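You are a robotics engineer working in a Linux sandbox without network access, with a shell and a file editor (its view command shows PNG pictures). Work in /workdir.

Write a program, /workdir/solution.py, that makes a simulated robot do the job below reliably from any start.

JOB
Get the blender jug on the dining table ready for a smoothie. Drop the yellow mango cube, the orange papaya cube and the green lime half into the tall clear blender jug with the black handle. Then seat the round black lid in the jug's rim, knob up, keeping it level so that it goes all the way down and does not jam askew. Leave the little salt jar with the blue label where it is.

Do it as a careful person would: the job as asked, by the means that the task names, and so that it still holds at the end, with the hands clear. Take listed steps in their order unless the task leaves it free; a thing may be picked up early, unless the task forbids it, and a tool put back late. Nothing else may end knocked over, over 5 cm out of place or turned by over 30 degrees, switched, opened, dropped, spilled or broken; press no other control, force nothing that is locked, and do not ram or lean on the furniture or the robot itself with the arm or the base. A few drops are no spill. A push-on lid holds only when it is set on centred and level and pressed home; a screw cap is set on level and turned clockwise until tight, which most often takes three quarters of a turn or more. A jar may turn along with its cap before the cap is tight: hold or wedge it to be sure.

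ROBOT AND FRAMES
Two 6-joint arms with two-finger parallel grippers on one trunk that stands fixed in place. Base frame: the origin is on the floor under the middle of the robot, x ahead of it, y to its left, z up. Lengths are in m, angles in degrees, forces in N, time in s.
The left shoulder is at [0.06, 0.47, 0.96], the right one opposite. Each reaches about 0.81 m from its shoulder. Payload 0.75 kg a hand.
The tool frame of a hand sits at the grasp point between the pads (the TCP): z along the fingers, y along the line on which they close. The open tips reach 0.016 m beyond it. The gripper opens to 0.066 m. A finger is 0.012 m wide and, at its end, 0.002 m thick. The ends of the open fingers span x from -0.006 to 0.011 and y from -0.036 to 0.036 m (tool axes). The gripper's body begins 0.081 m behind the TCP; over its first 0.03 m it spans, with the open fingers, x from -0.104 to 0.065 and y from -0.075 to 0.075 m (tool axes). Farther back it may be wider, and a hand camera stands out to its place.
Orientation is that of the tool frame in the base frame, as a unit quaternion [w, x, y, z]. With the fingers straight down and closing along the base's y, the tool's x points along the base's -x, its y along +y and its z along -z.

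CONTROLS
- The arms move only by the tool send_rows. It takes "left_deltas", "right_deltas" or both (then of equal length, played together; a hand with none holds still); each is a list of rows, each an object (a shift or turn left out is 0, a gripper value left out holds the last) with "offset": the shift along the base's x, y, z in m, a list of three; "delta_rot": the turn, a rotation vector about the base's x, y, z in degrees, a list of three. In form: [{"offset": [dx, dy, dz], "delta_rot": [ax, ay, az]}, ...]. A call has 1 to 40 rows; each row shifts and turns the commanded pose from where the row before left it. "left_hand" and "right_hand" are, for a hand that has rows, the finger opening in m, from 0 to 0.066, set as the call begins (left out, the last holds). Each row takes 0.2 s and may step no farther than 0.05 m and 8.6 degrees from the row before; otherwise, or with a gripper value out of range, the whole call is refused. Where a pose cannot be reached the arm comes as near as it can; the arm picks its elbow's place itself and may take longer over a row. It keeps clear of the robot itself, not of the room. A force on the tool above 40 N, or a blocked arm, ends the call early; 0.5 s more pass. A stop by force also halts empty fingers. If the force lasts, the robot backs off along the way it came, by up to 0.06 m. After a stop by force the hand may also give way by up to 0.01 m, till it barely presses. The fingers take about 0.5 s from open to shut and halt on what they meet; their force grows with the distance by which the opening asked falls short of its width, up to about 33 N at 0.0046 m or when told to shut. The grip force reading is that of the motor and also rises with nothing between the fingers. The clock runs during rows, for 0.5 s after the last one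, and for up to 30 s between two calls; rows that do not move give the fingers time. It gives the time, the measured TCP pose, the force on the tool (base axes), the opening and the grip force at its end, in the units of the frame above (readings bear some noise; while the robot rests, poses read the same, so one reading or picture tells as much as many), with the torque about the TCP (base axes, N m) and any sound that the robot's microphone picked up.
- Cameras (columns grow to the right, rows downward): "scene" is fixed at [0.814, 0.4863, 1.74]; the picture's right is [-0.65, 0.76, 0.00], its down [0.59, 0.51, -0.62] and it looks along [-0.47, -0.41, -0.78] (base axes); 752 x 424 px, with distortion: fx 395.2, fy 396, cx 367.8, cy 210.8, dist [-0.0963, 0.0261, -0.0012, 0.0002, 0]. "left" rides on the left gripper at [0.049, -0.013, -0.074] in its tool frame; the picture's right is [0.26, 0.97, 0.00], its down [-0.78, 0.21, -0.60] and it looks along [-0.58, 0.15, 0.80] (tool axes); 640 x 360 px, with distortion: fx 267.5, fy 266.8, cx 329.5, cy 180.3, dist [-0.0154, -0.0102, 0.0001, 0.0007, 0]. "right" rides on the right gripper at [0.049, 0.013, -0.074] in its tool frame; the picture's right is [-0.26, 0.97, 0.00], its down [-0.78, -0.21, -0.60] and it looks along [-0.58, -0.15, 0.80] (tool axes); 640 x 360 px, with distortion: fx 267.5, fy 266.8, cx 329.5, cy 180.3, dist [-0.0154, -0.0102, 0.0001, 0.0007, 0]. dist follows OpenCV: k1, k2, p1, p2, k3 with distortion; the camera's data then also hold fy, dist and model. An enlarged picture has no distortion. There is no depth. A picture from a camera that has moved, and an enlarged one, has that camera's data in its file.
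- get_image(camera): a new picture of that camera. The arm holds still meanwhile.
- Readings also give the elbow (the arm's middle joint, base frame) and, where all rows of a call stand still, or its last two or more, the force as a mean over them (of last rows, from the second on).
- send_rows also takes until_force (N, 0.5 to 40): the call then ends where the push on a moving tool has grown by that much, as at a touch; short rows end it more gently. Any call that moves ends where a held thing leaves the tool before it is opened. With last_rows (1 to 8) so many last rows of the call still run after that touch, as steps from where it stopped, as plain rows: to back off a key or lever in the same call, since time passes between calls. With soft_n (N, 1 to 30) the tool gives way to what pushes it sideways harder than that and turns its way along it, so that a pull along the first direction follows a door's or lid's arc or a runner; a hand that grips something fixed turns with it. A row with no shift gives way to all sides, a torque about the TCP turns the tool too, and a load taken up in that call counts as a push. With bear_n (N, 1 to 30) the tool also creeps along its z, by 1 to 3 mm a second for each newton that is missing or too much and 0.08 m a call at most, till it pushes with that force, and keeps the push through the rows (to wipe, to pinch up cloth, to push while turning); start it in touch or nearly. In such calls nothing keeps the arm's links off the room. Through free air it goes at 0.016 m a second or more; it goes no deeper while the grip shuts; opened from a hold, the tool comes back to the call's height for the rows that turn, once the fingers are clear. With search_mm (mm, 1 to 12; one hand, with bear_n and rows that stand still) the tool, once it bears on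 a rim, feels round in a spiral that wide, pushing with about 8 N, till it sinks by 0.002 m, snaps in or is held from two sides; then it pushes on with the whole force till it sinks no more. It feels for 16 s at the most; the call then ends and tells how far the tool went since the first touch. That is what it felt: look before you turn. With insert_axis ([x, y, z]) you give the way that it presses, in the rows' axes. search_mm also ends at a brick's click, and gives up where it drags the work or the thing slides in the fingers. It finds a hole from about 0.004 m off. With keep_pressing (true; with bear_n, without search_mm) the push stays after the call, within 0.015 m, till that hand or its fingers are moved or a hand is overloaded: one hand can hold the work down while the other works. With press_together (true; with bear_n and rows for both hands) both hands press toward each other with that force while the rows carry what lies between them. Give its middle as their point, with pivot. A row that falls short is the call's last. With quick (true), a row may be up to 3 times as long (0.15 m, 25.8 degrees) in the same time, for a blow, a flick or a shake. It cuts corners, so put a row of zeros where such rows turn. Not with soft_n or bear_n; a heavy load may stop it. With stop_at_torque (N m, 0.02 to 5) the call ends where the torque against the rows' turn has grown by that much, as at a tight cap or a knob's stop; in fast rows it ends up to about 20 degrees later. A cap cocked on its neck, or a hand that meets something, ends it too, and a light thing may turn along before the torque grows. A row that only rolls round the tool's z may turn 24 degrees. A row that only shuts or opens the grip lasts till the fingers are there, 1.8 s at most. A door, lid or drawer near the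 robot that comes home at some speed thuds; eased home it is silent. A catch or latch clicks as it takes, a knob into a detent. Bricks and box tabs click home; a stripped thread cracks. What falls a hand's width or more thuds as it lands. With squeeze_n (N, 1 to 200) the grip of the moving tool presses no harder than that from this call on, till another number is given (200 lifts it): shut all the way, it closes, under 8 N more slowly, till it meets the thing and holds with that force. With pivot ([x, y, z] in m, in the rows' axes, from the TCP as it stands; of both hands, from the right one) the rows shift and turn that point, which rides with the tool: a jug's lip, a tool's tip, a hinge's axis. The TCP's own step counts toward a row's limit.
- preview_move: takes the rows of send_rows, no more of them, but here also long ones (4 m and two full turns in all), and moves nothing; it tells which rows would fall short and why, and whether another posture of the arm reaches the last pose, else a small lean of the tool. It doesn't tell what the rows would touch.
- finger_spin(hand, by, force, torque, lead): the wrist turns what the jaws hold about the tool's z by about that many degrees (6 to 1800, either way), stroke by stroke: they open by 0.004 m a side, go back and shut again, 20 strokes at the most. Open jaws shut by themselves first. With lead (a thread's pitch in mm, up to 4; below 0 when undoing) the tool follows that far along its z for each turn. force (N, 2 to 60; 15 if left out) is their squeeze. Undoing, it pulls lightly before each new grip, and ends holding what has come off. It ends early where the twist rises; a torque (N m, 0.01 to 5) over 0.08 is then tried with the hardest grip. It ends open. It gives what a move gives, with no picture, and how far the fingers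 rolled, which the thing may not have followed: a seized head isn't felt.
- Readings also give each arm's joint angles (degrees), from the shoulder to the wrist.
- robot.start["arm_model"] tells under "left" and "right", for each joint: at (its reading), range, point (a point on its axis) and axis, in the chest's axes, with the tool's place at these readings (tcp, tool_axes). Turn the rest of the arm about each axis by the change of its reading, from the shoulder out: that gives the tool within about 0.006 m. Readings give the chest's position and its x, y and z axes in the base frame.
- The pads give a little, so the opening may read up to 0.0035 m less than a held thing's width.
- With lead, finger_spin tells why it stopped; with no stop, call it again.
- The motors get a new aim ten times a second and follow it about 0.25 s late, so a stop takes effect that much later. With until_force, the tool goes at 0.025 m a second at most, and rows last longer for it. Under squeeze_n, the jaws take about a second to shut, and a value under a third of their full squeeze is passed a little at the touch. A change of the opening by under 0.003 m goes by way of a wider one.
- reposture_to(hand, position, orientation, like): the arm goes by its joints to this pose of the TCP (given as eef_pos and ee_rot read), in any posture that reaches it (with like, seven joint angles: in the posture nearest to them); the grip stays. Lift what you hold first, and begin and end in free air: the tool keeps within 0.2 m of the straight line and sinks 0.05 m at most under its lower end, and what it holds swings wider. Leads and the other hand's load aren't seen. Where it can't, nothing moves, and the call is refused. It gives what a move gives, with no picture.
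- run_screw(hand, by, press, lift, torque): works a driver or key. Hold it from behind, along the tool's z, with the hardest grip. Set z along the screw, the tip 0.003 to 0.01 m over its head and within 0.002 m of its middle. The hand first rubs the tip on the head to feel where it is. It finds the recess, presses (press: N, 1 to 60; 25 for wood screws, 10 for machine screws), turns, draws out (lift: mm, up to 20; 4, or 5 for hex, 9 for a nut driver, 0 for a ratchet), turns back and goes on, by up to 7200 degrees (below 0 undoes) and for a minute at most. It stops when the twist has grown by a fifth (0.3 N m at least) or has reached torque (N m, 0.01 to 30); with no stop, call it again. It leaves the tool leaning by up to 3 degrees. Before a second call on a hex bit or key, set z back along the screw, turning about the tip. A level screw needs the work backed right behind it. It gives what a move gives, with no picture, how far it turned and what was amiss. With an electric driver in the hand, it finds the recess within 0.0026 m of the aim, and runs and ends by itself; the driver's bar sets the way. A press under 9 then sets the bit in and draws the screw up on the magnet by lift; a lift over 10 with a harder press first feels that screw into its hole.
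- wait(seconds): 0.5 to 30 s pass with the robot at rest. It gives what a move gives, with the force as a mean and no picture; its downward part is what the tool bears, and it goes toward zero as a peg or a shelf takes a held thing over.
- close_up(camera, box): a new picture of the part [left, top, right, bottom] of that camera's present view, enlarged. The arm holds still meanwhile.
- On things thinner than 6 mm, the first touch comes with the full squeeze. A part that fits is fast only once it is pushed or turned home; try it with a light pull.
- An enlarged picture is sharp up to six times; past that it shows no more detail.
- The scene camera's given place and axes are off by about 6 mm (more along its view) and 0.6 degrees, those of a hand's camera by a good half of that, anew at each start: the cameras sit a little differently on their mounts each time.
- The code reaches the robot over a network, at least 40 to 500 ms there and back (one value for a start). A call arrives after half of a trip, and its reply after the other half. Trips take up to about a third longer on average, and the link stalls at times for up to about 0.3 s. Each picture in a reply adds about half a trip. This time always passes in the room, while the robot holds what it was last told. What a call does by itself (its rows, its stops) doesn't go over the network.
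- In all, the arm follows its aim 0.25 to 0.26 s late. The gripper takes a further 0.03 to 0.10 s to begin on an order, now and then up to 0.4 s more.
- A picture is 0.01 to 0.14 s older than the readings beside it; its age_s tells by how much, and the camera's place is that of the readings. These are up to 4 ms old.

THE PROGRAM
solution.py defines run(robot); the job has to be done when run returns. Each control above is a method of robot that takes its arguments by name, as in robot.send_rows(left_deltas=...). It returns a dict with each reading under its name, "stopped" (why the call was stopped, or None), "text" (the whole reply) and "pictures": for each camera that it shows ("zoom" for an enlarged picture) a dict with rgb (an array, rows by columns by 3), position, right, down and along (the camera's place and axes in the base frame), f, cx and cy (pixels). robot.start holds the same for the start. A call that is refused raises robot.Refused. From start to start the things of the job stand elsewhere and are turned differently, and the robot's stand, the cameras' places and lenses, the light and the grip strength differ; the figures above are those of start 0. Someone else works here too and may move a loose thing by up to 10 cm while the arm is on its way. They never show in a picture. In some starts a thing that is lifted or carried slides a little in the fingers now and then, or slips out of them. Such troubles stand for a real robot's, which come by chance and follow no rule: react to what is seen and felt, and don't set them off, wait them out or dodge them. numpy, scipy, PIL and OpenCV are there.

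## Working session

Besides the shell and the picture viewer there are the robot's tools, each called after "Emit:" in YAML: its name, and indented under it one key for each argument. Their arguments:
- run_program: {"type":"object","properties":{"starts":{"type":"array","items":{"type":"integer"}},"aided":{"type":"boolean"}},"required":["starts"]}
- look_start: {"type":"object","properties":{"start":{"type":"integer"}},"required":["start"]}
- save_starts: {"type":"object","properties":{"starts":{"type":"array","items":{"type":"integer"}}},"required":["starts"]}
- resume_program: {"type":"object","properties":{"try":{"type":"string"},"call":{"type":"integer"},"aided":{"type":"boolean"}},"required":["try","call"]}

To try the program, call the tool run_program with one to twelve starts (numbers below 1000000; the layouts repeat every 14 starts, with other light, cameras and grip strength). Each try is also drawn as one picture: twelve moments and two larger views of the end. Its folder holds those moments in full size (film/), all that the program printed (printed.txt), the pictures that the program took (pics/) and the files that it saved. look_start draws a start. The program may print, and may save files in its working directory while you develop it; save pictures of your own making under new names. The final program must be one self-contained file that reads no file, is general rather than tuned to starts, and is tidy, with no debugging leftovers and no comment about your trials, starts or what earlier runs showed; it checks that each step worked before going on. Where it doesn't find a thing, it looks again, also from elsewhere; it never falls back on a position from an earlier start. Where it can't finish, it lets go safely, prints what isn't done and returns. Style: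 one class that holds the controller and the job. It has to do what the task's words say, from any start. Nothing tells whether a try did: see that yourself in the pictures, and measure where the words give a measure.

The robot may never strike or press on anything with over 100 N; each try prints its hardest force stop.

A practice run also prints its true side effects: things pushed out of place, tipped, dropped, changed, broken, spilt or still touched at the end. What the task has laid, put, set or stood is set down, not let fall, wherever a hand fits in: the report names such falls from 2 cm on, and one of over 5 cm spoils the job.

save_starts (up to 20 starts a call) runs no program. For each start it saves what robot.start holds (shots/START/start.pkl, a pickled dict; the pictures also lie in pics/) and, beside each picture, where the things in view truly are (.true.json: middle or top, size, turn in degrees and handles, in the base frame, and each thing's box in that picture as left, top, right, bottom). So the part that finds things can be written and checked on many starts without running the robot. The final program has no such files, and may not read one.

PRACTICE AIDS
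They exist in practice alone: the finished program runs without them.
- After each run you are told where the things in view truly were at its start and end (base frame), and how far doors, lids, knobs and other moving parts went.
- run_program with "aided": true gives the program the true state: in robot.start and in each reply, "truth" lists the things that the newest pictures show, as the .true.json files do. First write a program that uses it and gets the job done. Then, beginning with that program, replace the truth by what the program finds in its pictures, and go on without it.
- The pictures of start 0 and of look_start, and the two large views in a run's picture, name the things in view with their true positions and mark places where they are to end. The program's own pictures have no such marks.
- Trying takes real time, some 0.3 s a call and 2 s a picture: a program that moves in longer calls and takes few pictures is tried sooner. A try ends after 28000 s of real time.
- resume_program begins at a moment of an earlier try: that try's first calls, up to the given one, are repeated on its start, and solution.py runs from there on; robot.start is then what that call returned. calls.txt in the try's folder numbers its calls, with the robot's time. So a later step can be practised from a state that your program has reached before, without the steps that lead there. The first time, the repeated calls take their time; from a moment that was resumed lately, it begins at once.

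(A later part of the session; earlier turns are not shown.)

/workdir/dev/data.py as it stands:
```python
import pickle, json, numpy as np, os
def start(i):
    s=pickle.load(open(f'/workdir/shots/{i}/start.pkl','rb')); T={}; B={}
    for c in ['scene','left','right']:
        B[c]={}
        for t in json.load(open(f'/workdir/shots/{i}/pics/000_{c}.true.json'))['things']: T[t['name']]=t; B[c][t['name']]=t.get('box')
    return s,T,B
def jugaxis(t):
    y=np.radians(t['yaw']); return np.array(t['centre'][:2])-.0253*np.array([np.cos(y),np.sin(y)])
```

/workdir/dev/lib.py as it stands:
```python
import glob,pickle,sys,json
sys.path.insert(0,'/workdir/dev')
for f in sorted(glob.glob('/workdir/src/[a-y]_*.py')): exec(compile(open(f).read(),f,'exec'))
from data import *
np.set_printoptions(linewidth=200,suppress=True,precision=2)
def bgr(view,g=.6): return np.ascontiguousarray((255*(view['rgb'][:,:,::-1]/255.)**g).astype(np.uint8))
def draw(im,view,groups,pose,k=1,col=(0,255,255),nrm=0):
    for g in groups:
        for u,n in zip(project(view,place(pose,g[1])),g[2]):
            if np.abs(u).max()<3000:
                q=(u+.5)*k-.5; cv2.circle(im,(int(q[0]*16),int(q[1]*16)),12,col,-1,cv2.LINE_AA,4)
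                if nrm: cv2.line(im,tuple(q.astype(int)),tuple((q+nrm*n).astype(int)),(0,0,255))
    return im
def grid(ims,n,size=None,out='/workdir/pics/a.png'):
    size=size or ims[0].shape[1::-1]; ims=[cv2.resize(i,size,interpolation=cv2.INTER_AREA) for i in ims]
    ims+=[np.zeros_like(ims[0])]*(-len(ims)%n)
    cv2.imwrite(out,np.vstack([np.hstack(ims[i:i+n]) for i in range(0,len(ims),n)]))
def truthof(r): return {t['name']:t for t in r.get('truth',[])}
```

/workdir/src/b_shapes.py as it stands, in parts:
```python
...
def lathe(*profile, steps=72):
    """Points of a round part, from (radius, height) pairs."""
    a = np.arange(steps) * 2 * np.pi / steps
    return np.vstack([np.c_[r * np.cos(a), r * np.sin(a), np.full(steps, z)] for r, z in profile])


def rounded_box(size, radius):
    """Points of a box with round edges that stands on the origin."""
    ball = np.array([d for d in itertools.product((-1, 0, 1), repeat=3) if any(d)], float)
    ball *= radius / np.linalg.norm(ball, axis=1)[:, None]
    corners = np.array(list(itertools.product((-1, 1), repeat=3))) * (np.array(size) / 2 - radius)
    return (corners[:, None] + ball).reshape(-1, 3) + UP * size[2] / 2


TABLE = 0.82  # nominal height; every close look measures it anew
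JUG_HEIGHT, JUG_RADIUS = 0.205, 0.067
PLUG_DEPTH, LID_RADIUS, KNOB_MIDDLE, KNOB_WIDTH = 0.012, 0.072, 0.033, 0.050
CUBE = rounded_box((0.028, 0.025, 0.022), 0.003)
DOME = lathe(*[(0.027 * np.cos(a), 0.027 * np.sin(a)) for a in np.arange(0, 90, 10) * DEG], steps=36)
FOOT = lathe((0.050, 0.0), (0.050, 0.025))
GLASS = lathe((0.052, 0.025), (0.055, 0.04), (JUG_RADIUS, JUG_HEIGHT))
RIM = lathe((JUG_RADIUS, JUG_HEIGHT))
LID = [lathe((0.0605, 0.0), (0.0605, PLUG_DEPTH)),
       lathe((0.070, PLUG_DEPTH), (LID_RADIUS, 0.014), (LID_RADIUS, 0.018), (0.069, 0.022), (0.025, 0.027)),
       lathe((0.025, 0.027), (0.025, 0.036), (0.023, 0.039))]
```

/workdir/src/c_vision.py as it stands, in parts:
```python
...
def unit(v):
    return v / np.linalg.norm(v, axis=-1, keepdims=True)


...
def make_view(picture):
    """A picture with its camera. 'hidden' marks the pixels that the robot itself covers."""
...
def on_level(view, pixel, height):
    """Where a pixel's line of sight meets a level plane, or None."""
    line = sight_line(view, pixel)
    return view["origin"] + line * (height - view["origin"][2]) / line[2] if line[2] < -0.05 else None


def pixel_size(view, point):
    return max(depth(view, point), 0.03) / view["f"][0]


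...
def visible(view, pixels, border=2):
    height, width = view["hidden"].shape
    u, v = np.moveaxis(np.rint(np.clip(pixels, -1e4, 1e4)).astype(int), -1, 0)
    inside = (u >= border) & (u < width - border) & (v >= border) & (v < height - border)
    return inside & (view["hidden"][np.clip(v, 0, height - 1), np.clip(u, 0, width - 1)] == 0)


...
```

View /workdir/pics/a.png

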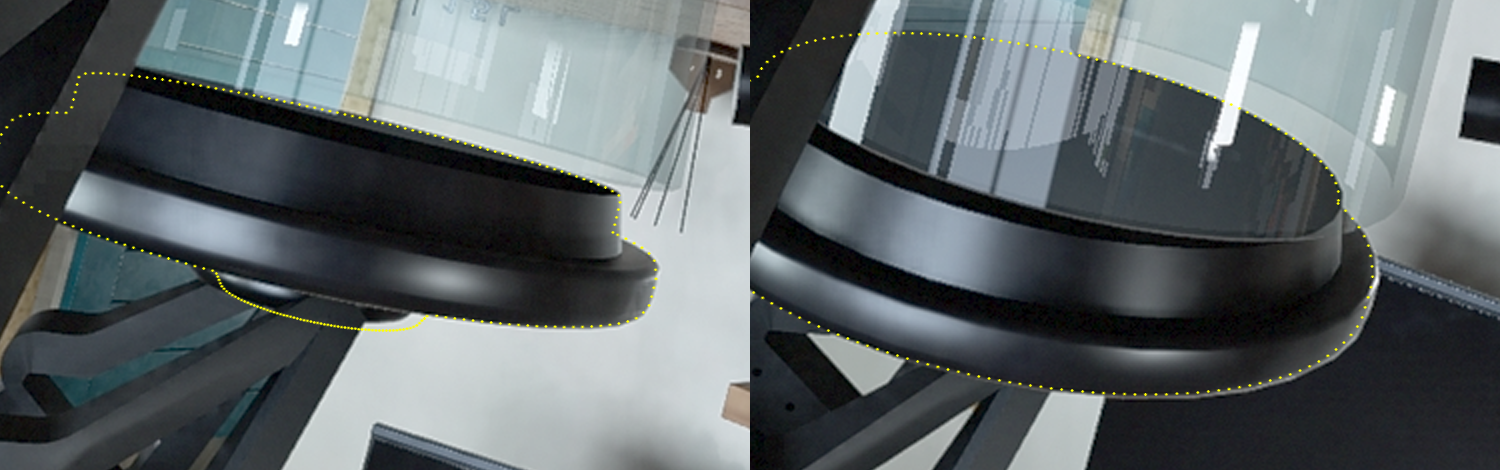

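```bash
cd /workdir; python3 - <<'EOF'
import re
s=open('src/b_shapes.py').read()
s=s[:s.index('TABLE = 0.82')]+'''TABLE = 0.82  # nominal height; every close look measures it anew
WORK_AREA = np.array([[0.21, -0.45], [0.85, 0.58]])  # the part of the table that the arms can serve
JUG_HEIGHT, JUG_RADIUS, FOOT_HEIGHT = 0.205, 0.0692, 0.0326
PLUG_DEPTH, LID_RADIUS, KNOB_MIDDLE, KNOB_WIDTH = 0.012, 0.0731, 0.032, 0.050
JAR_HEIGHT, JAR_RADIUS = 0.085, 0.022
CUBE = rounded_box((0.028, 0.025, 0.022), 0.003)
DOME = lathe(*[(0.027 * np.cos(a), 0.027 * np.sin(a)) for a in np.arange(0, 90, 10) * DEG], steps=36)
FRUIT_SHAPES = {"mango": CUBE, "papaya": CUBE, "lime": DOME}
JAR_CAP = lathe((0.018, 0.068), (0.018, JAR_HEIGHT), steps=24)
FOOT = lathe((0.0505, 0.0), (0.0505, FOOT_HEIGHT))
GLASS = lathe((0.0508, FOOT_HEIGHT), (0.061, 0.058), (JUG_RADIUS, JUG_HEIGHT))
RIM = lathe((0.069, JUG_HEIGHT))
HANDLE = np.array([(0.078, 0.177), (0.09, 0.177), (0.103, 0.173), (0.11, 0.16), (0.11, 0.145), (0.11, 0.13),
                   (0.11, 0.115), (0.108, 0.1), (0.098, 0.088), (0.086, 0.082), (0.074, 0.078)])  # radius, height
LID = [lathe((0.0611, 0.0), (0.0611, PLUG_DEPTH)),
       lathe((0.072, PLUG_DEPTH), (LID_RADIUS, 0.0175), (LID_RADIUS, 0.0213), (0.0723, 0.0229), (0.025, 0.027)),
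       lathe((0.025, 0.027), (0.025, 0.035), (0.022, 0.038))]

'''
open('src/b_shapes.py','w').write(s)
EOF
cd dev; cat > t2.py <<'EOF'
from lib import *
def table_colour(view):
    h,w=view['hidden'].shape
    px=np.stack(np.meshgrid(np.arange(4,w,8),np.arange(4,h,8)),-1).reshape(-1,2)
    lines=np.c_[(px-view['centre'])/view['f'],np.ones(len(px))]@view['axes'].T
    hit=view['origin']+lines*((TABLE-view['origin'][2])/np.minimum(lines[:,2:],-1e-3))
    ok=(hit[:,:2]>WORK_AREA[0]).all(1)&(hit[:,:2]<WORK_AREA[1]).all(1)&visible(view,px)
    c=view['rgb'][px[ok,1],px[ok,0]]; g=c.sum(1); c=c[(g>=np.percentile(g,40))&(g<=np.percentile(g,85))]
    return np.median(c,0)
SALT={}
S={}
for i in range(80):
    s,T,B=start(i)
    for cam in ('scene','left'):
        v=make_view(s['pictures'][cam]); tc=table_colour(v); hsv=cv2.cvtColor((cv2.GaussianBlur(v['rgb'],(0,0),.7)/tc).astype(np.float32),cv2.COLOR_RGB2HSV)
        S.setdefault((cam,'table'),[]).append(np.r_[tc,0])
        m=((hsv[...,1]>.45)&(hsv[...,2]>.25)&(hsv[...,0]<150)&(hsv[...,0]>3)).astype(np.uint8)
        n,lab,st,cen=cv2.connectedComponentsWithStats(m)
        for k in range(1,n):
            p=on_level(v,cen[k],.832)
            if p is None or (p[:2]<WORK_AREA[0]).any() or (p[:2]>WORK_AREA[1]).any(): continue
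            area=st[k,4]*pixel_size(v,p)**2*(unit(p-v['origin'])@v['axes'][:,2])*1e6
            if area<150: continue
            name='other'
            for nm,b in B[cam].items():
                if b and 'blender' not in nm and b[0]<=cen[k][0]<=b[2] and b[1]<=cen[k][1]<=b[3]: name=nm
            x=np.median(hsv[lab==k],0); S.setdefault((cam,name),[]).append(np.r_[x,area])
            if name=='other' and not(35<x[0]<60 and .6<x[2]<1.2): print(i,cam,x,area,p,cen[k])
for k,v in sorted(S.items()): print(k,len(v),*np.percentile(v,[0,5,50,95,100],axis=0).T)
EOF
python3 t2.py | tail -40
```

```text
1 left [47.78  0.64  1.32] 1196.9743696680443 [0.73 0.22 0.83] [287.08 228.17]
10 scene [42.38  0.78  0.59] 1143.1909751906305 [0.62 0.28 0.83] [591.96 344.84]
14 left [46.16  0.71  1.27] 1318.5610263833532 [0.68 0.25 0.83] [302.15 217.52]
16 left [49.37  0.64  1.28] 1301.1592951407195 [0.69 0.3  0.83] [287.53 212.47]
19 scene [33.37  0.47  0.26] 246.4364459585652 [0.64 0.56 0.83] [709.67 322.49]
28 left [47.62  0.66  1.43] 1400.9647012985088 [0.69 0.25 0.83] [301.55 219.31]
32 left [48.07  0.67  1.37] 1523.57081250939 [0.76 0.26 0.83] [288.9  241.19]
37 left [46.18  0.69  1.27] 1439.776606492564 [0.7  0.27 0.83] [314.96 222.13]
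39 scene [41.76  0.86  0.57] 1117.0286127375884 [0.64 0.16 0.83] [277.45 332.8 ]
45 scene [43.8   0.85  0.54] 1054.2356021665246 [0.62 0.23 0.83] [346.83 358.89]
48 scene [25.03  0.62  0.28] 254.18183312601047 [ 0.57 -0.26  0.83] [187.28 256.83]
51 scene [29.43  0.48  0.28] 2219.422639330568 [0.62 0.56 0.83] [599.98 392.8 ]
51 scene [32.27  0.46  0.29] 187.7553889357901 [0.67 0.57 0.83] [608.49 418.65]
53 scene [44.07  0.7   1.23] 1190.0806515079435 [0.59 0.23 0.83] [530.18 380.1 ]
53 left [45.35  0.72  1.26] 1441.457147810755 [0.71 0.23 0.83] [287.99 224.71]
60 scene [44.19  0.76  0.6 ] 1034.4974359030136 [0.65 0.3  0.83] [498.05 193.17]
62 scene [32.24  0.46  0.26] 358.55322719261073 [0.62 0.5  0.83] [686.88 378.58]
68 scene [41.36  0.87  0.6 ] 1174.7211246459476 [0.62 0.26 0.83] [490.41 384.43]
69 left [46.47  0.7   1.21] 1335.156722010475 [0.69 0.34 0.83] [292.84 222.35]
72 left [48.01  0.64  1.3 ] 1233.0456228628984 [0.69 0.32 0.83] [324.59 224.42]
73 left [45.47  0.7   1.31] 1389.5659539589387 [0.68 0.24 0.83] [300.57 214.98]
('left', 'lime half') 72 [ 93.8   94.64  96.41  98.46 100.31] [0.74 0.75 0.8  0.85 0.87] [0.72 0.74 0.85 1.03 1.07] [1578.65 1722.17 1921.73 2085.48 2124.26]
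('left', 'mango chunk') 76 [37.12 39.15 41.73 45.31 48.54] [0.64 0.7  0.75 0.83 0.88] [1.45 1.51 1.78 1.98 2.05] [ 407.56  759.97  951.5  1075.53 1094.59]
('left', 'other') 67 [42.98 43.38 45.35 48.02 49.37] [0.64 0.66 0.72 0.78 0.81] [0.64 0.76 0.99 1.31 1.43] [1081.82 1173.84 1358.67 1553.01 1618.6 ]
('left', 'papaya chunk') 73 [15.04 15.41 16.75 18.98 20.84] [0.7  0.71 0.76 0.8  0.83] [1.21 1.32 1.5  1.77 1.85] [ 476.37  745.56  958.23 1055.25 1091.49]
('left', 'table') 80 [ 74.    80.95 105.   135.57 152.  ] [ 71.    74.95  96.5  125.   130.  ] [ 64.5   72.    94.   120.25 132.  ] [0. 0. 0. 0. 0.]
('scene', 'lime half') 80 [87.6  90.36 94.67 98.08 99.41] [0.76 0.79 0.83 0.87 0.88] [0.49 0.58 0.72 0.87 0.99] [1006.4  1339.7  1522.69 1879.59 2008.61]
('scene', 'mango chunk') 80 [34.28 36.35 39.52 43.03 47.54] [0.68 0.72 0.77 0.82 0.85] [0.93 1.12 1.48 1.67 1.73] [ 714.34  746.91  870.02  973.05 1060.71]
('scene', 'other') 80 [25.03 33.32 43.63 45.67 47.01] [0.46 0.61 0.79 0.86 0.88] [0.26 0.29 0.78 1.05 1.23] [ 187.76  576.67 1136.33 1231.44 2219.42]
('scene', 'papaya chunk') 78 [12.85 14.48 16.25 18.47 19.88] [0.71 0.74 0.78 0.82 0.83] [0.85 1.24 1.44 1.6  1.72] [ 671.12  729.78  838.84  943.96 1042.23]
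('scene', 'table') 80 [ 79.    83.9  101.5  136.55 153.  ] [ 69.   76.9  94.  116.5 145. ] [ 65.    68.9   91.   116.05 147.5 ] [0. 0. 0. 0. 0.]
```

```bash
cd /workdir; ls; ls src dev runs; cat src/a_head.py src/b_shapes.py src/c_vision.py
```

```text
dev
pics
runs
shots
solution.py
src
start0
dev:
base.py
calib_shape.py
cam.py
data.py
explore1.py
explore2.py
explore3.py
explore4.py
fric.py
lib.py
t1.py
t2.py

runs:
002_start0
003_start7
004_start7
008_start1
008_start10
008_start13
008_start24
008_start27
008_start3
008_start35
008_start42
008_start43
008_start48
008_start6
008_start60

src:
a_head.py
b_shapes.py
c_vision.py
"""Drops mango, papaya and lime into the blender jug and seats its lid.

The scene camera finds the things. Every grasp is then steered by the hand's
own camera, and the lid is steered into the rim by the other hand's camera and
the scene camera, each of which measures the lid against the jug in one picture.
Lengths are in metres and angles in radians.
"""
import heapq
import itertools

import cv2
import numpy as np
from scipy.spatial.transform import Rotation

DEG = np.pi / 180
UP = np.array([0.0, 0.0, 1.0])
HANDS = ("left", "right")
FRUITS = ("mango", "papaya", "lime")


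# ---------------------------------------------------------------- shapes

def lathe(*profile, steps=72):
    """Points of a round part, from (radius, height) pairs."""
    a = np.arange(steps) * 2 * np.pi / steps
    return np.vstack([np.c_[r * np.cos(a), r * np.sin(a), np.full(steps, z)] for r, z in profile])


def rounded_box(size, radius):
    """Points of a box with round edges that stands on the origin."""
    ball = np.array([d for d in itertools.product((-1, 0, 1), repeat=3) if any(d)], float)
    ball *= radius / np.linalg.norm(ball, axis=1)[:, None]
    corners = np.array(list(itertools.product((-1, 1), repeat=3))) * (np.array(size) / 2 - radius)
    return (corners[:, None] + ball).reshape(-1, 3) + UP * size[2] / 2


TABLE = 0.82  # nominal height; every close look measures it anew
WORK_AREA = np.array([[0.21, -0.45], [0.85, 0.58]])  # the part of the table that the arms can serve
JUG_HEIGHT, JUG_RADIUS, FOOT_HEIGHT = 0.205, 0.0692, 0.0326
PLUG_DEPTH, LID_RADIUS, KNOB_MIDDLE, KNOB_WIDTH = 0.012, 0.0731, 0.032, 0.050
JAR_HEIGHT, JAR_RADIUS = 0.085, 0.022
CUBE = rounded_box((0.028, 0.025, 0.022), 0.003)
DOME = lathe(*[(0.027 * np.cos(a), 0.027 * np.sin(a)) for a in np.arange(0, 90, 10) * DEG], steps=36)
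FRUIT_SHAPES = {"mango": CUBE, "papaya": CUBE, "lime": DOME}
JAR_CAP = lathe((0.018, 0.068), (0.018, JAR_HEIGHT), steps=24)
FOOT = lathe((0.0505, 0.0), (0.0505, FOOT_HEIGHT))
GLASS = lathe((0.0508, FOOT_HEIGHT), (0.061, 0.058), (JUG_RADIUS, JUG_HEIGHT))
RIM = lathe((0.069, JUG_HEIGHT))
HANDLE = np.array([(0.078, 0.177), (0.09, 0.177), (0.103, 0.173), (0.11, 0.16), (0.11, 0.145), (0.11, 0.13),
                   (0.11, 0.115), (0.108, 0.1), (0.098, 0.088), (0.086, 0.082), (0.074, 0.078)])  # radius, height
LID = [lathe((0.0611, 0.0), (0.0611, PLUG_DEPTH)),
       lathe((0.072, PLUG_DEPTH), (LID_RADIUS, 0.0175), (LID_RADIUS, 0.0213), (0.0723, 0.0229), (0.025, 0.027)),
       lathe((0.025, 0.027), (0.025, 0.035), (0.022, 0.038))]


# ---------------------------------------------------------------- pictures

def unit(v):
    return v / np.linalg.norm(v, axis=-1, keepdims=True)


def turn(rotation_vector):
    return Rotation.from_rotvec(rotation_vector).as_matrix()


def place(pose, points):
    """Points of a shape in the base frame. A pose is a position, a lean about x and y, and a yaw."""
    return points @ (turn([pose[3], pose[4], 0]) @ turn(UP * pose[5])).T + pose[:3]


def upright(position, yaw=0.0):
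    return np.array([*position, 0.0, 0.0, yaw])


def make_view(picture):
    """A picture with its camera. 'hidden' marks the pixels that the robot itself covers."""
    u, _, v = np.linalg.svd(np.array([picture["right"], picture["down"], picture["along"]], float).T)
    rgb = np.asarray(picture["rgb"], np.float32)
    return {"rgb": rgb, "origin": np.array(picture["position"], float), "axes": u @ v,
            "f": np.array([picture["f"], picture.get("fy", picture["f"])], float),
            "centre": np.array([picture["cx"], picture["cy"]], float),
            "dist": np.array(picture.get("dist", np.zeros(5)), float),
            "log": np.log(cv2.GaussianBlur(rgb, (0, 0), 0.8) + 20),
            "hidden": np.zeros(rgb.shape[:2], np.uint8)}


def depth(view, points):
    return (points - view["origin"]) @ view["axes"][:, 2]


def project(view, points):
    p = (points - view["origin"]) @ view["axes"]
    x, y = np.moveaxis(p[..., :2] / np.maximum(p[..., 2:], 1e-3), -1, 0)
    k1, k2, p1, p2, k3 = view["dist"]
    r2 = np.minimum(x * x + y * y, 2.5)
    radial = 1 + r2 * (k1 + r2 * (k2 + r2 * k3))
    xy = np.clip(x * y, -1.5, 1.5)
    bent = np.stack([x * radial + 2 * p1 * xy + p2 * (r2 + 2 * np.minimum(x * x, r2)),
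                     y * radial + 2 * p2 * xy + p1 * (r2 + 2 * np.minimum(y * y, r2))], -1)
    return bent * view["f"] + view["centre"]


def sight_line(view, pixel):
    normalised = ((np.array(pixel, float) - view["centre"]) / view["f"]).reshape(1, 1, 2)
    return unit(view["axes"] @ [*cv2.undistortPoints(normalised, np.eye(3), view["dist"]).ravel(), 1.0])


def on_level(view, pixel, height):
    """Where a pixel's line of sight meets a level plane, or None."""
    line = sight_line(view, pixel)
    return view["origin"] + line * (height - view["origin"][2]) / line[2] if line[2] < -0.05 else None


def pixel_size(view, point):
    return max(depth(view, point), 0.03) / view["f"][0]


def sample(image, pixels):
    """Interpolated values at an array of rows by columns of pixel places."""
    return cv2.remap(image, np.clip(pixels, -1e4, 1e4).astype(np.float32), None, cv2.INTER_LINEAR,
                     borderMode=cv2.BORDER_REPLICATE)


def visible(view, pixels, border=2):
    height, width = view["hidden"].shape
    u, v = np.moveaxis(np.rint(np.clip(pixels, -1e4, 1e4)).astype(int), -1, 0)
    inside = (u >= border) & (u < width - border) & (v >= border) & (v < height - border)
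    return inside & (view["hidden"][np.clip(v, 0, height - 1), np.clip(u, 0, width - 1)] == 0)


def paint(view, mask, points, grow=0):
    """Fills the convex outline of the points into the mask."""
    points = points[depth(view, points) > 0.005]
    if len(points) >= 3:
        hull = cv2.convexHull(np.clip(project(view, points), -5000, 5000).astype(np.int32))
        cv2.fillConvexPoly(mask, hull, 1)
        if grow:
            cv2.polylines(mask, [hull], True, 1, 2 * int(grow) + 1)
    return mask


def outline(view, parts, pose, count):
    """Points of a shape that lie on its outline in the view, and the outward directions in the picture."""
    hulls = []
    for part in parts:
        part = part[depth(view, place(pose, part)) > 0.005]
        if len(part) >= 3:
            seen = (place(pose, part) - view["origin"]) @ view["axes"]
            ring = part[cv2.convexHull((1e3 * seen[:, :2] / seen[:, 2:]).astype(np.float32), returnPoints=False)[:, 0]]
            hulls.append((ring, project(view, place(pose, ring))))
    points, normals = [np.zeros((0, 3))], [np.zeros((0, 2))]
    for i, (ring, pixels) in enumerate(hulls):
        sides = np.roll(pixels, -1, 0) - pixels
        lengths = np.clip(np.linalg.norm(sides, axis=1), 1e-6, view["rgb"].shape[0])
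        at = np.interp((np.arange(count) + 0.5) / count * lengths.sum(), np.r_[0, np.cumsum(lengths)],
                       np.arange(len(ring) + 1))
        side = at.astype(int)
        on_ring = ring[side] + (np.roll(ring, -1, 0) - ring)[side] * (at - side)[:, None]
        free = np.ones(count, bool)
        for _, other in hulls[:i] + hulls[i + 1:]:
            other = other.astype(np.float32)
            free &= [cv2.pointPolygonTest(other, tuple(p), False) < 0 for p in project(view, place(pose, on_ring))]
        points.append(on_ring[free])
        normals.append(unit(sides[side][free] @ [[0, -1], [1, 0]] + 1e-9))
    return np.vstack(points), np.vstack(normals)


def edge_strength(view, kind, pixels, normals, reach):
    """How well each place along each normal shows an edge of that kind, from 0 to about 1."""
    steps = np.arange(-reach - 1, reach + 2)
    along = normals @ [[0, 1], [-1, 0]]
    spots = pixels[:, None] + steps[:, None] * normals[:, None]
    spread = (-4, -2, 0, 2, 4) if kind == "glass" else (-1, 0, 1)
    profile = np.mean([sample(view["log"], spots + k * along[:, None]) for k in spread], axis=0)
    slope = profile[:, 2:] - profile[:, :-2]
    if kind == "black":
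        strength = slope.mean(-1) / 0.25
    elif kind == "glass":
        strength = np.hypot(slope.mean(-1) / 0.06, (slope[..., 0] - slope[..., 1]) / 0.025)
    else:
        strength = (slope[..., 2] - slope[..., 1 if kind == "lime" else 0]) / 0.3
    return np.log1p(np.maximum(strength, 0)) * visible(view, spots[:, 1:-1])


def fit_edges(view, edges, pose, sigma, reach):
    """Refines a pose till the shape's edges lie on the picture's.

    edges(pose) lists (kind, points, normals); sigma is the prior spread of each number of the pose and
    reach the farthest that an edge is sought, in pixels. Gives the pose, its covariance and, for each
    group of edges, how many of its points are in view and how many of those found their edge.
    """
    prior, pose = np.array(pose, float), np.array(pose, float)
    stiffness = np.diag(1 / np.square(sigma))
    covariance, support = np.linalg.inv(stiffness), []
    for span in np.rint(np.geomspace(max(reach, 4), 3, 5)).astype(int):
        groups = edges(pose)
        points, normals = (np.vstack([g[k] for g in groups]) for k in (1, 2))
        group = np.repeat(np.arange(len(groups)), [len(g[1]) for g in groups])
        pixels = project(view, place(pose, points))
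        shown = visible(view, pixels)
        if shown.sum() < 8:
            return pose, np.linalg.inv(stiffness), [(0, 0)] * len(groups)
        strength = np.vstack([edge_strength(view, g[0], pixels[group == i], g[2], span)
                              for i, g in enumerate(groups) if len(g[1])])
        jacobian = np.stack([((project(view, place(pose + 1e-5 * e, points)) - pixels) * normals).sum(1) / 1e-5
                             for e in np.eye(6)], 1)
        before, middle, after = strength[:, :-2], strength[:, 1:-1], strength[:, 2:]
        peak = (middle >= before) & (middle > after) & (middle > 0.15) & shown[:, None]
        offsets = np.arange(1 - span, span) + (after - before) / np.maximum(2 * (2 * middle - before - after), 1e-6)
        step, rows = np.zeros(6), np.arange(len(points))
        for width in np.geomspace(span * 0.7, max(span * 0.25, 1.0), 4):
            miss = offsets - (jacobian @ step)[:, None]
            best = np.argmax(peak * middle / (1 + (miss / width) ** 2), axis=1)
            weight = peak[rows, best] * np.minimum(middle[rows, best], 1) / (1 + (miss[rows, best] / width) ** 2) ** 2
            weighted = jacobian.T * weight / (2 * width) ** 2
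            covariance = np.linalg.inv(weighted @ jacobian + stiffness)
            step = covariance @ (weighted @ np.where(weight > 0, offsets[rows, best], 0) + stiffness @ (prior - pose))
        pose += step
        found = peak[rows, best] & (np.abs(miss[rows, best]) < 1.5) & (middle[rows, best] > 0.3)
        support = [(int(shown[group == i].sum()), int(found[group == i].sum())) for i in range(len(groups))]
    return pose, covariance, support


def lid_edges(view):
    return lambda pose: [("black", *outline(view, LID, pose, 120))]


def jug_edges(view):
    return lambda pose: [("black", *outline(view, [FOOT], pose, 60)), ("glass", *outline(view, [GLASS], pose, 120)),
                         ("glass", *outline(view, [RIM], pose, 60))]
```

```bash
cd /workdir; cat dev/lib.py dev/data.py dev/base.py dev/t2.py; cat solution.py | tail -40
```

```text
import glob,pickle,sys,json
sys.path.insert(0,'/workdir/dev')
for f in sorted(glob.glob('/workdir/src/[a-y]_*.py')): exec(compile(open(f).read(),f,'exec'))
from data import *
np.set_printoptions(linewidth=200,suppress=True,precision=2)
def bgr(view,g=.6): return np.ascontiguousarray((255*(view['rgb'][:,:,::-1]/255.)**g).astype(np.uint8))
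def draw(im,view,groups,pose,k=1,col=(0,255,255),nrm=0):
    for g in groups:
        for u,n in zip(project(view,place(pose,g[1])),g[2]):
            if np.abs(u).max()<3000:
                q=(u+.5)*k-.5; cv2.circle(im,(int(q[0]*16),int(q[1]*16)),12,col,-1,cv2.LINE_AA,4)
                if nrm: cv2.line(im,tuple(q.astype(int)),tuple((q+nrm*n).astype(int)),(0,0,255))
    return im
def grid(ims,n,size=None,out='/workdir/pics/a.png'):
    size=size or ims[0].shape[1::-1]; ims=[cv2.resize(i,size,interpolation=cv2.INTER_AREA) for i in ims]
    ims+=[np.zeros_like(ims[0])]*(-len(ims)%n)
    cv2.imwrite(out,np.vstack([np.hstack(ims[i:i+n]) for i in range(0,len(ims),n)]))
def truthof(r): return {t['name']:t for t in r.get('truth',[])}
import pickle, json, numpy as np, os
def start(i):
    s=pickle.load(open(f'/workdir/shots/{i}/start.pkl','rb')); T={}; B={}
    for c in ['scene','left','right']:
        B[c]={}
        for t in json.load(open(f'/workdir/shots/{i}/pics/000_{c}.true.json'))['things']: T[t['name']]=t; B[c][t['name']]=t.get('box')
    return s,T,B
def jugaxis(t):
    y=np.radians(t['yaw']); return np.array(t['centre'][:2])-.0253*np.array([np.cos(y),np.sin(y)])
import numpy as np, pickle, time
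from scipy.spatial.transform import Rotation as Rot
def q2R(q): return Rot.from_quat([q[1],q[2],q[3],q[0]]).as_matrix()
def Rz(a): c,s=np.cos(a),np.sin(a); return np.array([[c,-s,0],[s,c,0],[0,0,1.]])
def Ry(a): c,s=np.cos(a),np.sin(a); return np.array([[c,0,s],[0,1,0],[-s,0,c]])
D=np.pi/180
def tool(az,tilt,roll=0): return Rz(az)@Ry(np.pi-tilt)@Rz(roll)
SH={'left':np.array([.06,.47,.96]),'right':np.array([.06,-.47,.96])}
L1=np.hypot(.3,.06); A1=np.arctan2(.06,.3); L2=.3; L3=.1997
def fk(h,q):
    R=Rz(q[0])@Ry(q[1]); e=SH[h]+R@[.06,0,.3]; R=R@Ry(q[2]); w=e+R[:,2]*L2
    R=R@Rz(q[3])@Ry(q[4])@Rz(q[5]); return w+L3*R[:,2],R
def ik(h,p,R):
    w=p-L3*R[:,2]-SH[h]; r=np.hypot(w[0],w[1]); d=np.hypot(r,w[2])
    if d>L1+L2-1e-4: return None
    q0=np.arctan2(w[1],w[0]); b=np.arccos((d*d-L1*L1-L2*L2)/(2*L1*L2))
    a=np.arctan2(r,w[2])-np.arctan2(L2*np.sin(b),L1+L2*np.cos(b))
    q1=a-A1; q2=b+A1
    M=(Rz(q0)@Ry(q1+q2)).T@R
    q3=np.arctan2(M[1,2],M[0,2]) if np.hypot(M[1,2],M[0,2])>1e-6 else 0
    if abs(q3)>np.pi/2: q3-=np.sign(q3)*np.pi
    N=Rz(-q3)@M; q4=np.arctan2(N[0,2],N[2,2]); N=Ry(-q4)@N
    return np.array([q0,q1,q2,q3,q4,np.arctan2(N[1,0],N[0,0])])
class B:
    def __init__(s,robot):
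        s.r=robot; s.st=robot.start; s.log=[('start',robot.start,None)]
        s.cmd={h:(np.array(s.st[h+'_eef_pos']),q2R(s.st[h+'_ee_rot'])) for h in SH}
        s.T={}; s.upd(s.st)
    def upd(s,r):
        for t in r.get('truth') or []: s.T[t['name']]=t
    def pos(s,h): return np.array(s.st[h+'_eef_pos'])
    def rot(s,h): return q2R(s.st[h+'_ee_rot'])
    def az(s,h,p): return np.arctan2(p[1]-SH[h][1],p[0]-SH[h][0])
    def send(s,h,poses,w=None,tag='',hold=1,**kw):
        rows=[]; p0,R0=s.cmd[h]
        for p,R in poses:
            rows.append({'offset':(p-p0).tolist(),'delta_rot':Rot.from_matrix(R@R0.T).as_rotvec(degrees=True).tolist()}); p0,R0=p,R
        rows+=[{'offset':[0,0,0]}]*hold
        kw[h+'_deltas']=rows
        if w is not None: kw[h+'_hand']=w
        r=s.r.send_rows(**kw); s.cmd[h]=(p0,R0); s.st=r; s.upd(r); s.log.append(('go'+tag,r,(h,p0,R0)))
        print(f"{tag:10s} t {r['time']:.1f} pos",s.pos(h),'err',np.round(1e3*(s.pos(h)-p0),1),np.round(Rot.from_matrix(s.rot(h)@R0.T).as_rotvec(degrees=True),1),'F',r[h+'_ft_force'],'w',r[h+'_gripper_width'],r[h+'_finger_force'],r['stopped'] or '', [k+':'+str(r[k]) for k in r if 'sound' in k or 'micro' in k or 'hear' in k] or '')
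        if r['stopped']: print(r['text']); s.cmd[h]=(s.pos(h),s.rot(h))
        return r
    def line(s,h,p,R=None,step=.03,**kw):
        p0,R0=s.cmd[h]; R=R0 if R is None else R; p=np.array(p,float)
        rv=Rot.from_matrix(R@R0.T).as_rotvec()
        n=int(max(1,np.ceil(np.linalg.norm(p-p0)/step),np.ceil(np.linalg.norm(rv)/(7*D))))
        return s.send(h,[(p0+(p-p0)*k/n,Rot.from_rotvec(rv*k/n).as_matrix()@R0) for k in range(1,n+1)],**kw)
    def jmove(s,h,p,R,**kw):
        p0,R0=s.cmd[h]; a=ik(h,p0,R0); b=ik(h,np.array(p),R)
        n=2
        while True:
            P=[fk(h,a+(b-a)*k/n) for k in range(n+1)]
            if all(np.linalg.norm(x[0]-y[0])<.04 and Rot.from_matrix(x[1]@y[1].T).magnitude()<8*D for x,y in zip(P,P[1:])): break
            n+=1
        return s.send(h,P[1:],**kw)
    def settle(s,h,p,tol=.0015,n=4,tag='settle'):
        for i in range(n):
            e=p-s.pos(h)
            if np.abs(e).max()<tol: break
            s.line(h,s.cmd[h][0]+e,tag=tag,hold=0)
    def grip(s,h,w,**kw): return s.send(h,[],w=w,hold=3,tag='grip',**kw)
    def pic(s,c,tag=''):
        r=s.r.get_image(camera=c); s.upd(r); s.log.append(('pic'+tag,r,dict(s.st,pictures=None))); return r['pictures'][c]
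    def zoom(s,c,box,tag=''):
        r=s.r.close_up(camera=c,box=[int(b) for b in box]); s.upd(r); s.log.append(('zoom'+c+tag,r,dict(s.st,pictures=None))); return r['pictures']['zoom']
    def zoomat(s,c,pic,P,rad,tag=''):
        v=np.array(P)-pic['position']; z=v@pic['along']; u=pic['f']*(v@pic['right'])/z+pic['cx']; w=pic['f']*(v@pic['down'])/z+pic['cy']; k=pic['f']*rad/z
        H,W=pic['rgb'].shape[:2]
        return s.zoom(c,[max(0,u-k),max(0,w-k),min(W,u+k),min(H,w+k)],tag)
    def mintilt(s,h,p,lim=.595):
        for t in range(0,90):
            R=tool(s.az(h,p),t*D)
            if np.linalg.norm(p-L3*R[:,2]-SH[h])<lim: return t*D
    def jug(s):
        t=s.T['blender jug']; y=t['yaw']*D; return np.array(t['centre'][:2]+[1.025])-.025*np.array([np.cos(y),np.sin(y),0])
    def show(s,n): t=s.T[n]; print('   TRUE',n,t['centre'],'yaw',t['yaw'],'tilt',t['tilt'],t['foot_top_z'],t.get('handles',''))
    def save(s): pickle.dump(s.log,open('log.pkl','wb'))
from lib import *
def table_colour(view):
    h,w=view['hidden'].shape
    px=np.stack(np.meshgrid(np.arange(4,w,8),np.arange(4,h,8)),-1).reshape(-1,2)
    lines=np.c_[(px-view['centre'])/view['f'],np.ones(len(px))]@view['axes'].T
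    hit=view['origin']+lines*((TABLE-view['origin'][2])/np.minimum(lines[:,2:],-1e-3))
    ok=(hit[:,:2]>WORK_AREA[0]).all(1)&(hit[:,:2]<WORK_AREA[1]).all(1)&visible(view,px)
    c=view['rgb'][px[ok,1],px[ok,0]]; g=c.sum(1); c=c[(g>=np.percentile(g,40))&(g<=np.percentile(g,85))]
    return np.median(c,0)
SALT={}
S={}
for i in range(80):
    s,T,B=start(i)
    for cam in ('scene','left'):
        v=make_view(s['pictures'][cam]); tc=table_colour(v); hsv=cv2.cvtColor((cv2.GaussianBlur(v['rgb'],(0,0),.7)/tc).astype(np.float32),cv2.COLOR_RGB2HSV)
        S.setdefault((cam,'table'),[]).append(np.r_[tc,0])
        m=((hsv[...,1]>.45)&(hsv[...,2]>.25)&(hsv[...,0]<150)&(hsv[...,0]>3)).astype(np.uint8)
        n,lab,st,cen=cv2.connectedComponentsWithStats(m)
        for k in range(1,n):
            p=on_level(v,cen[k],.832)
            if p is None or (p[:2]<WORK_AREA[0]).any() or (p[:2]>WORK_AREA[1]).any(): continue
            area=st[k,4]*pixel_size(v,p)**2*(unit(p-v['origin'])@v['axes'][:,2])*1e6
            if area<150: continue
            name='other'
            for nm,b in B[cam].items():
                if b and 'blender' not in nm and b[0]<=cen[k][0]<=b[2] and b[1]<=cen[k][1]<=b[3]: name=nm
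            x=np.median(hsv[lab==k],0); S.setdefault((cam,name),[]).append(np.r_[x,area])
            if name=='other' and not(35<x[0]<60 and .6<x[2]<1.2): print(i,cam,x,area,p,cen[k])
for k,v in sorted(S.items()): print(k,len(v),*np.percentile(v,[0,5,50,95,100],axis=0).T)
    def line(s,h,p,R=None,step=.03,**kw):
        p0,R0=s.cmd[h]; R=R0 if R is None else R; p=np.array(p,float)
        rv=Rot.from_matrix(R@R0.T).as_rotvec()
        n=int(max(1,np.ceil(np.linalg.norm(p-p0)/step),np.ceil(np.linalg.norm(rv)/(7*D))))
        return s.send(h,[(p0+(p-p0)*k/n,Rot.from_rotvec(rv*k/n).as_matrix()@R0) for k in range(1,n+1)],**kw)
    def jmove(s,h,p,R,**kw):
        p0,R0=s.cmd[h]; a=ik(h,p0,R0); b=ik(h,np.array(p),R)
        n=2
        while True:
            P=[fk(h,a+(b-a)*k/n) for k in range(n+1)]
            if all(np.linalg.norm(x[0]-y[0])<.04 and Rot.from_matrix(x[1]@y[1].T).magnitude()<8*D for x,y in zip(P,P[1:])): break
            n+=1
        return s.send(h,P[1:],**kw)
    def settle(s,h,p,tol=.0015,n=4,tag='settle'):
        for i in range(n):
            e=p-s.pos(h)
            if np.abs(e).max()<tol: break
            s.line(h,s.cmd[h][0]+e,tag=tag,hold=0)
    def grip(s,h,w,**kw): return s.send(h,[],w=w,hold=3,tag='grip',**kw)
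    def pic(s,c,tag=''):
        r=s.r.get_image(camera=c); s.upd(r); s.log.append(('pic'+tag,r,dict(s.st,pictures=None))); return r['pictures'][c]
    def zoom(s,c,box,tag=''):
        r=s.r.close_up(camera=c,box=[int(b) for b in box]); s.upd(r); s.log.append(('zoom'+c+tag,r,dict(s.st,pictures=None))); return r['pictures']['zoom']
    def zoomat(s,c,pic,P,rad,tag=''):
        v=np.array(P)-pic['position']; z=v@pic['along']; u=pic['f']*(v@pic['right'])/z+pic['cx']; w=pic['f']*(v@pic['down'])/z+pic['cy']; k=pic['f']*rad/z
        H,W=pic['rgb'].shape[:2]
        return s.zoom(c,[max(0,u-k),max(0,w-k),min(W,u+k),min(H,w+k)],tag)
    def mintilt(s,h,p,lim=.595):
        for t in range(0,90):
            R=tool(s.az(h,p),t*D)
            if np.linalg.norm(p-L3*R[:,2]-SH[h])<lim: return t*D
    def jug(s):
        t=s.T['blender jug']; y=t['yaw']*D; return np.array(t['centre'][:2]+[1.025])-.025*np.array([np.cos(y),np.sin(y),0])
    def show(s,n): t=s.T[n]; print('   TRUE',n,t['centre'],'yaw',t['yaw'],'tilt',t['tilt'],t['foot_top_z'],t.get('handles',''))
    def save(s): pickle.dump(s.log,open('log.pkl','wb'))
def run(robot):
    b=B(robot); sc=b.st['pictures']['scene']; Z=np.array([0,0,1.])
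    b.zoomat('scene',sc,b.jug()-.1*Z,.15,'jug')
    b.zoomat('scene',sc,b.T['blender lid']['centre'],.09,'lid')
    b.save()
```

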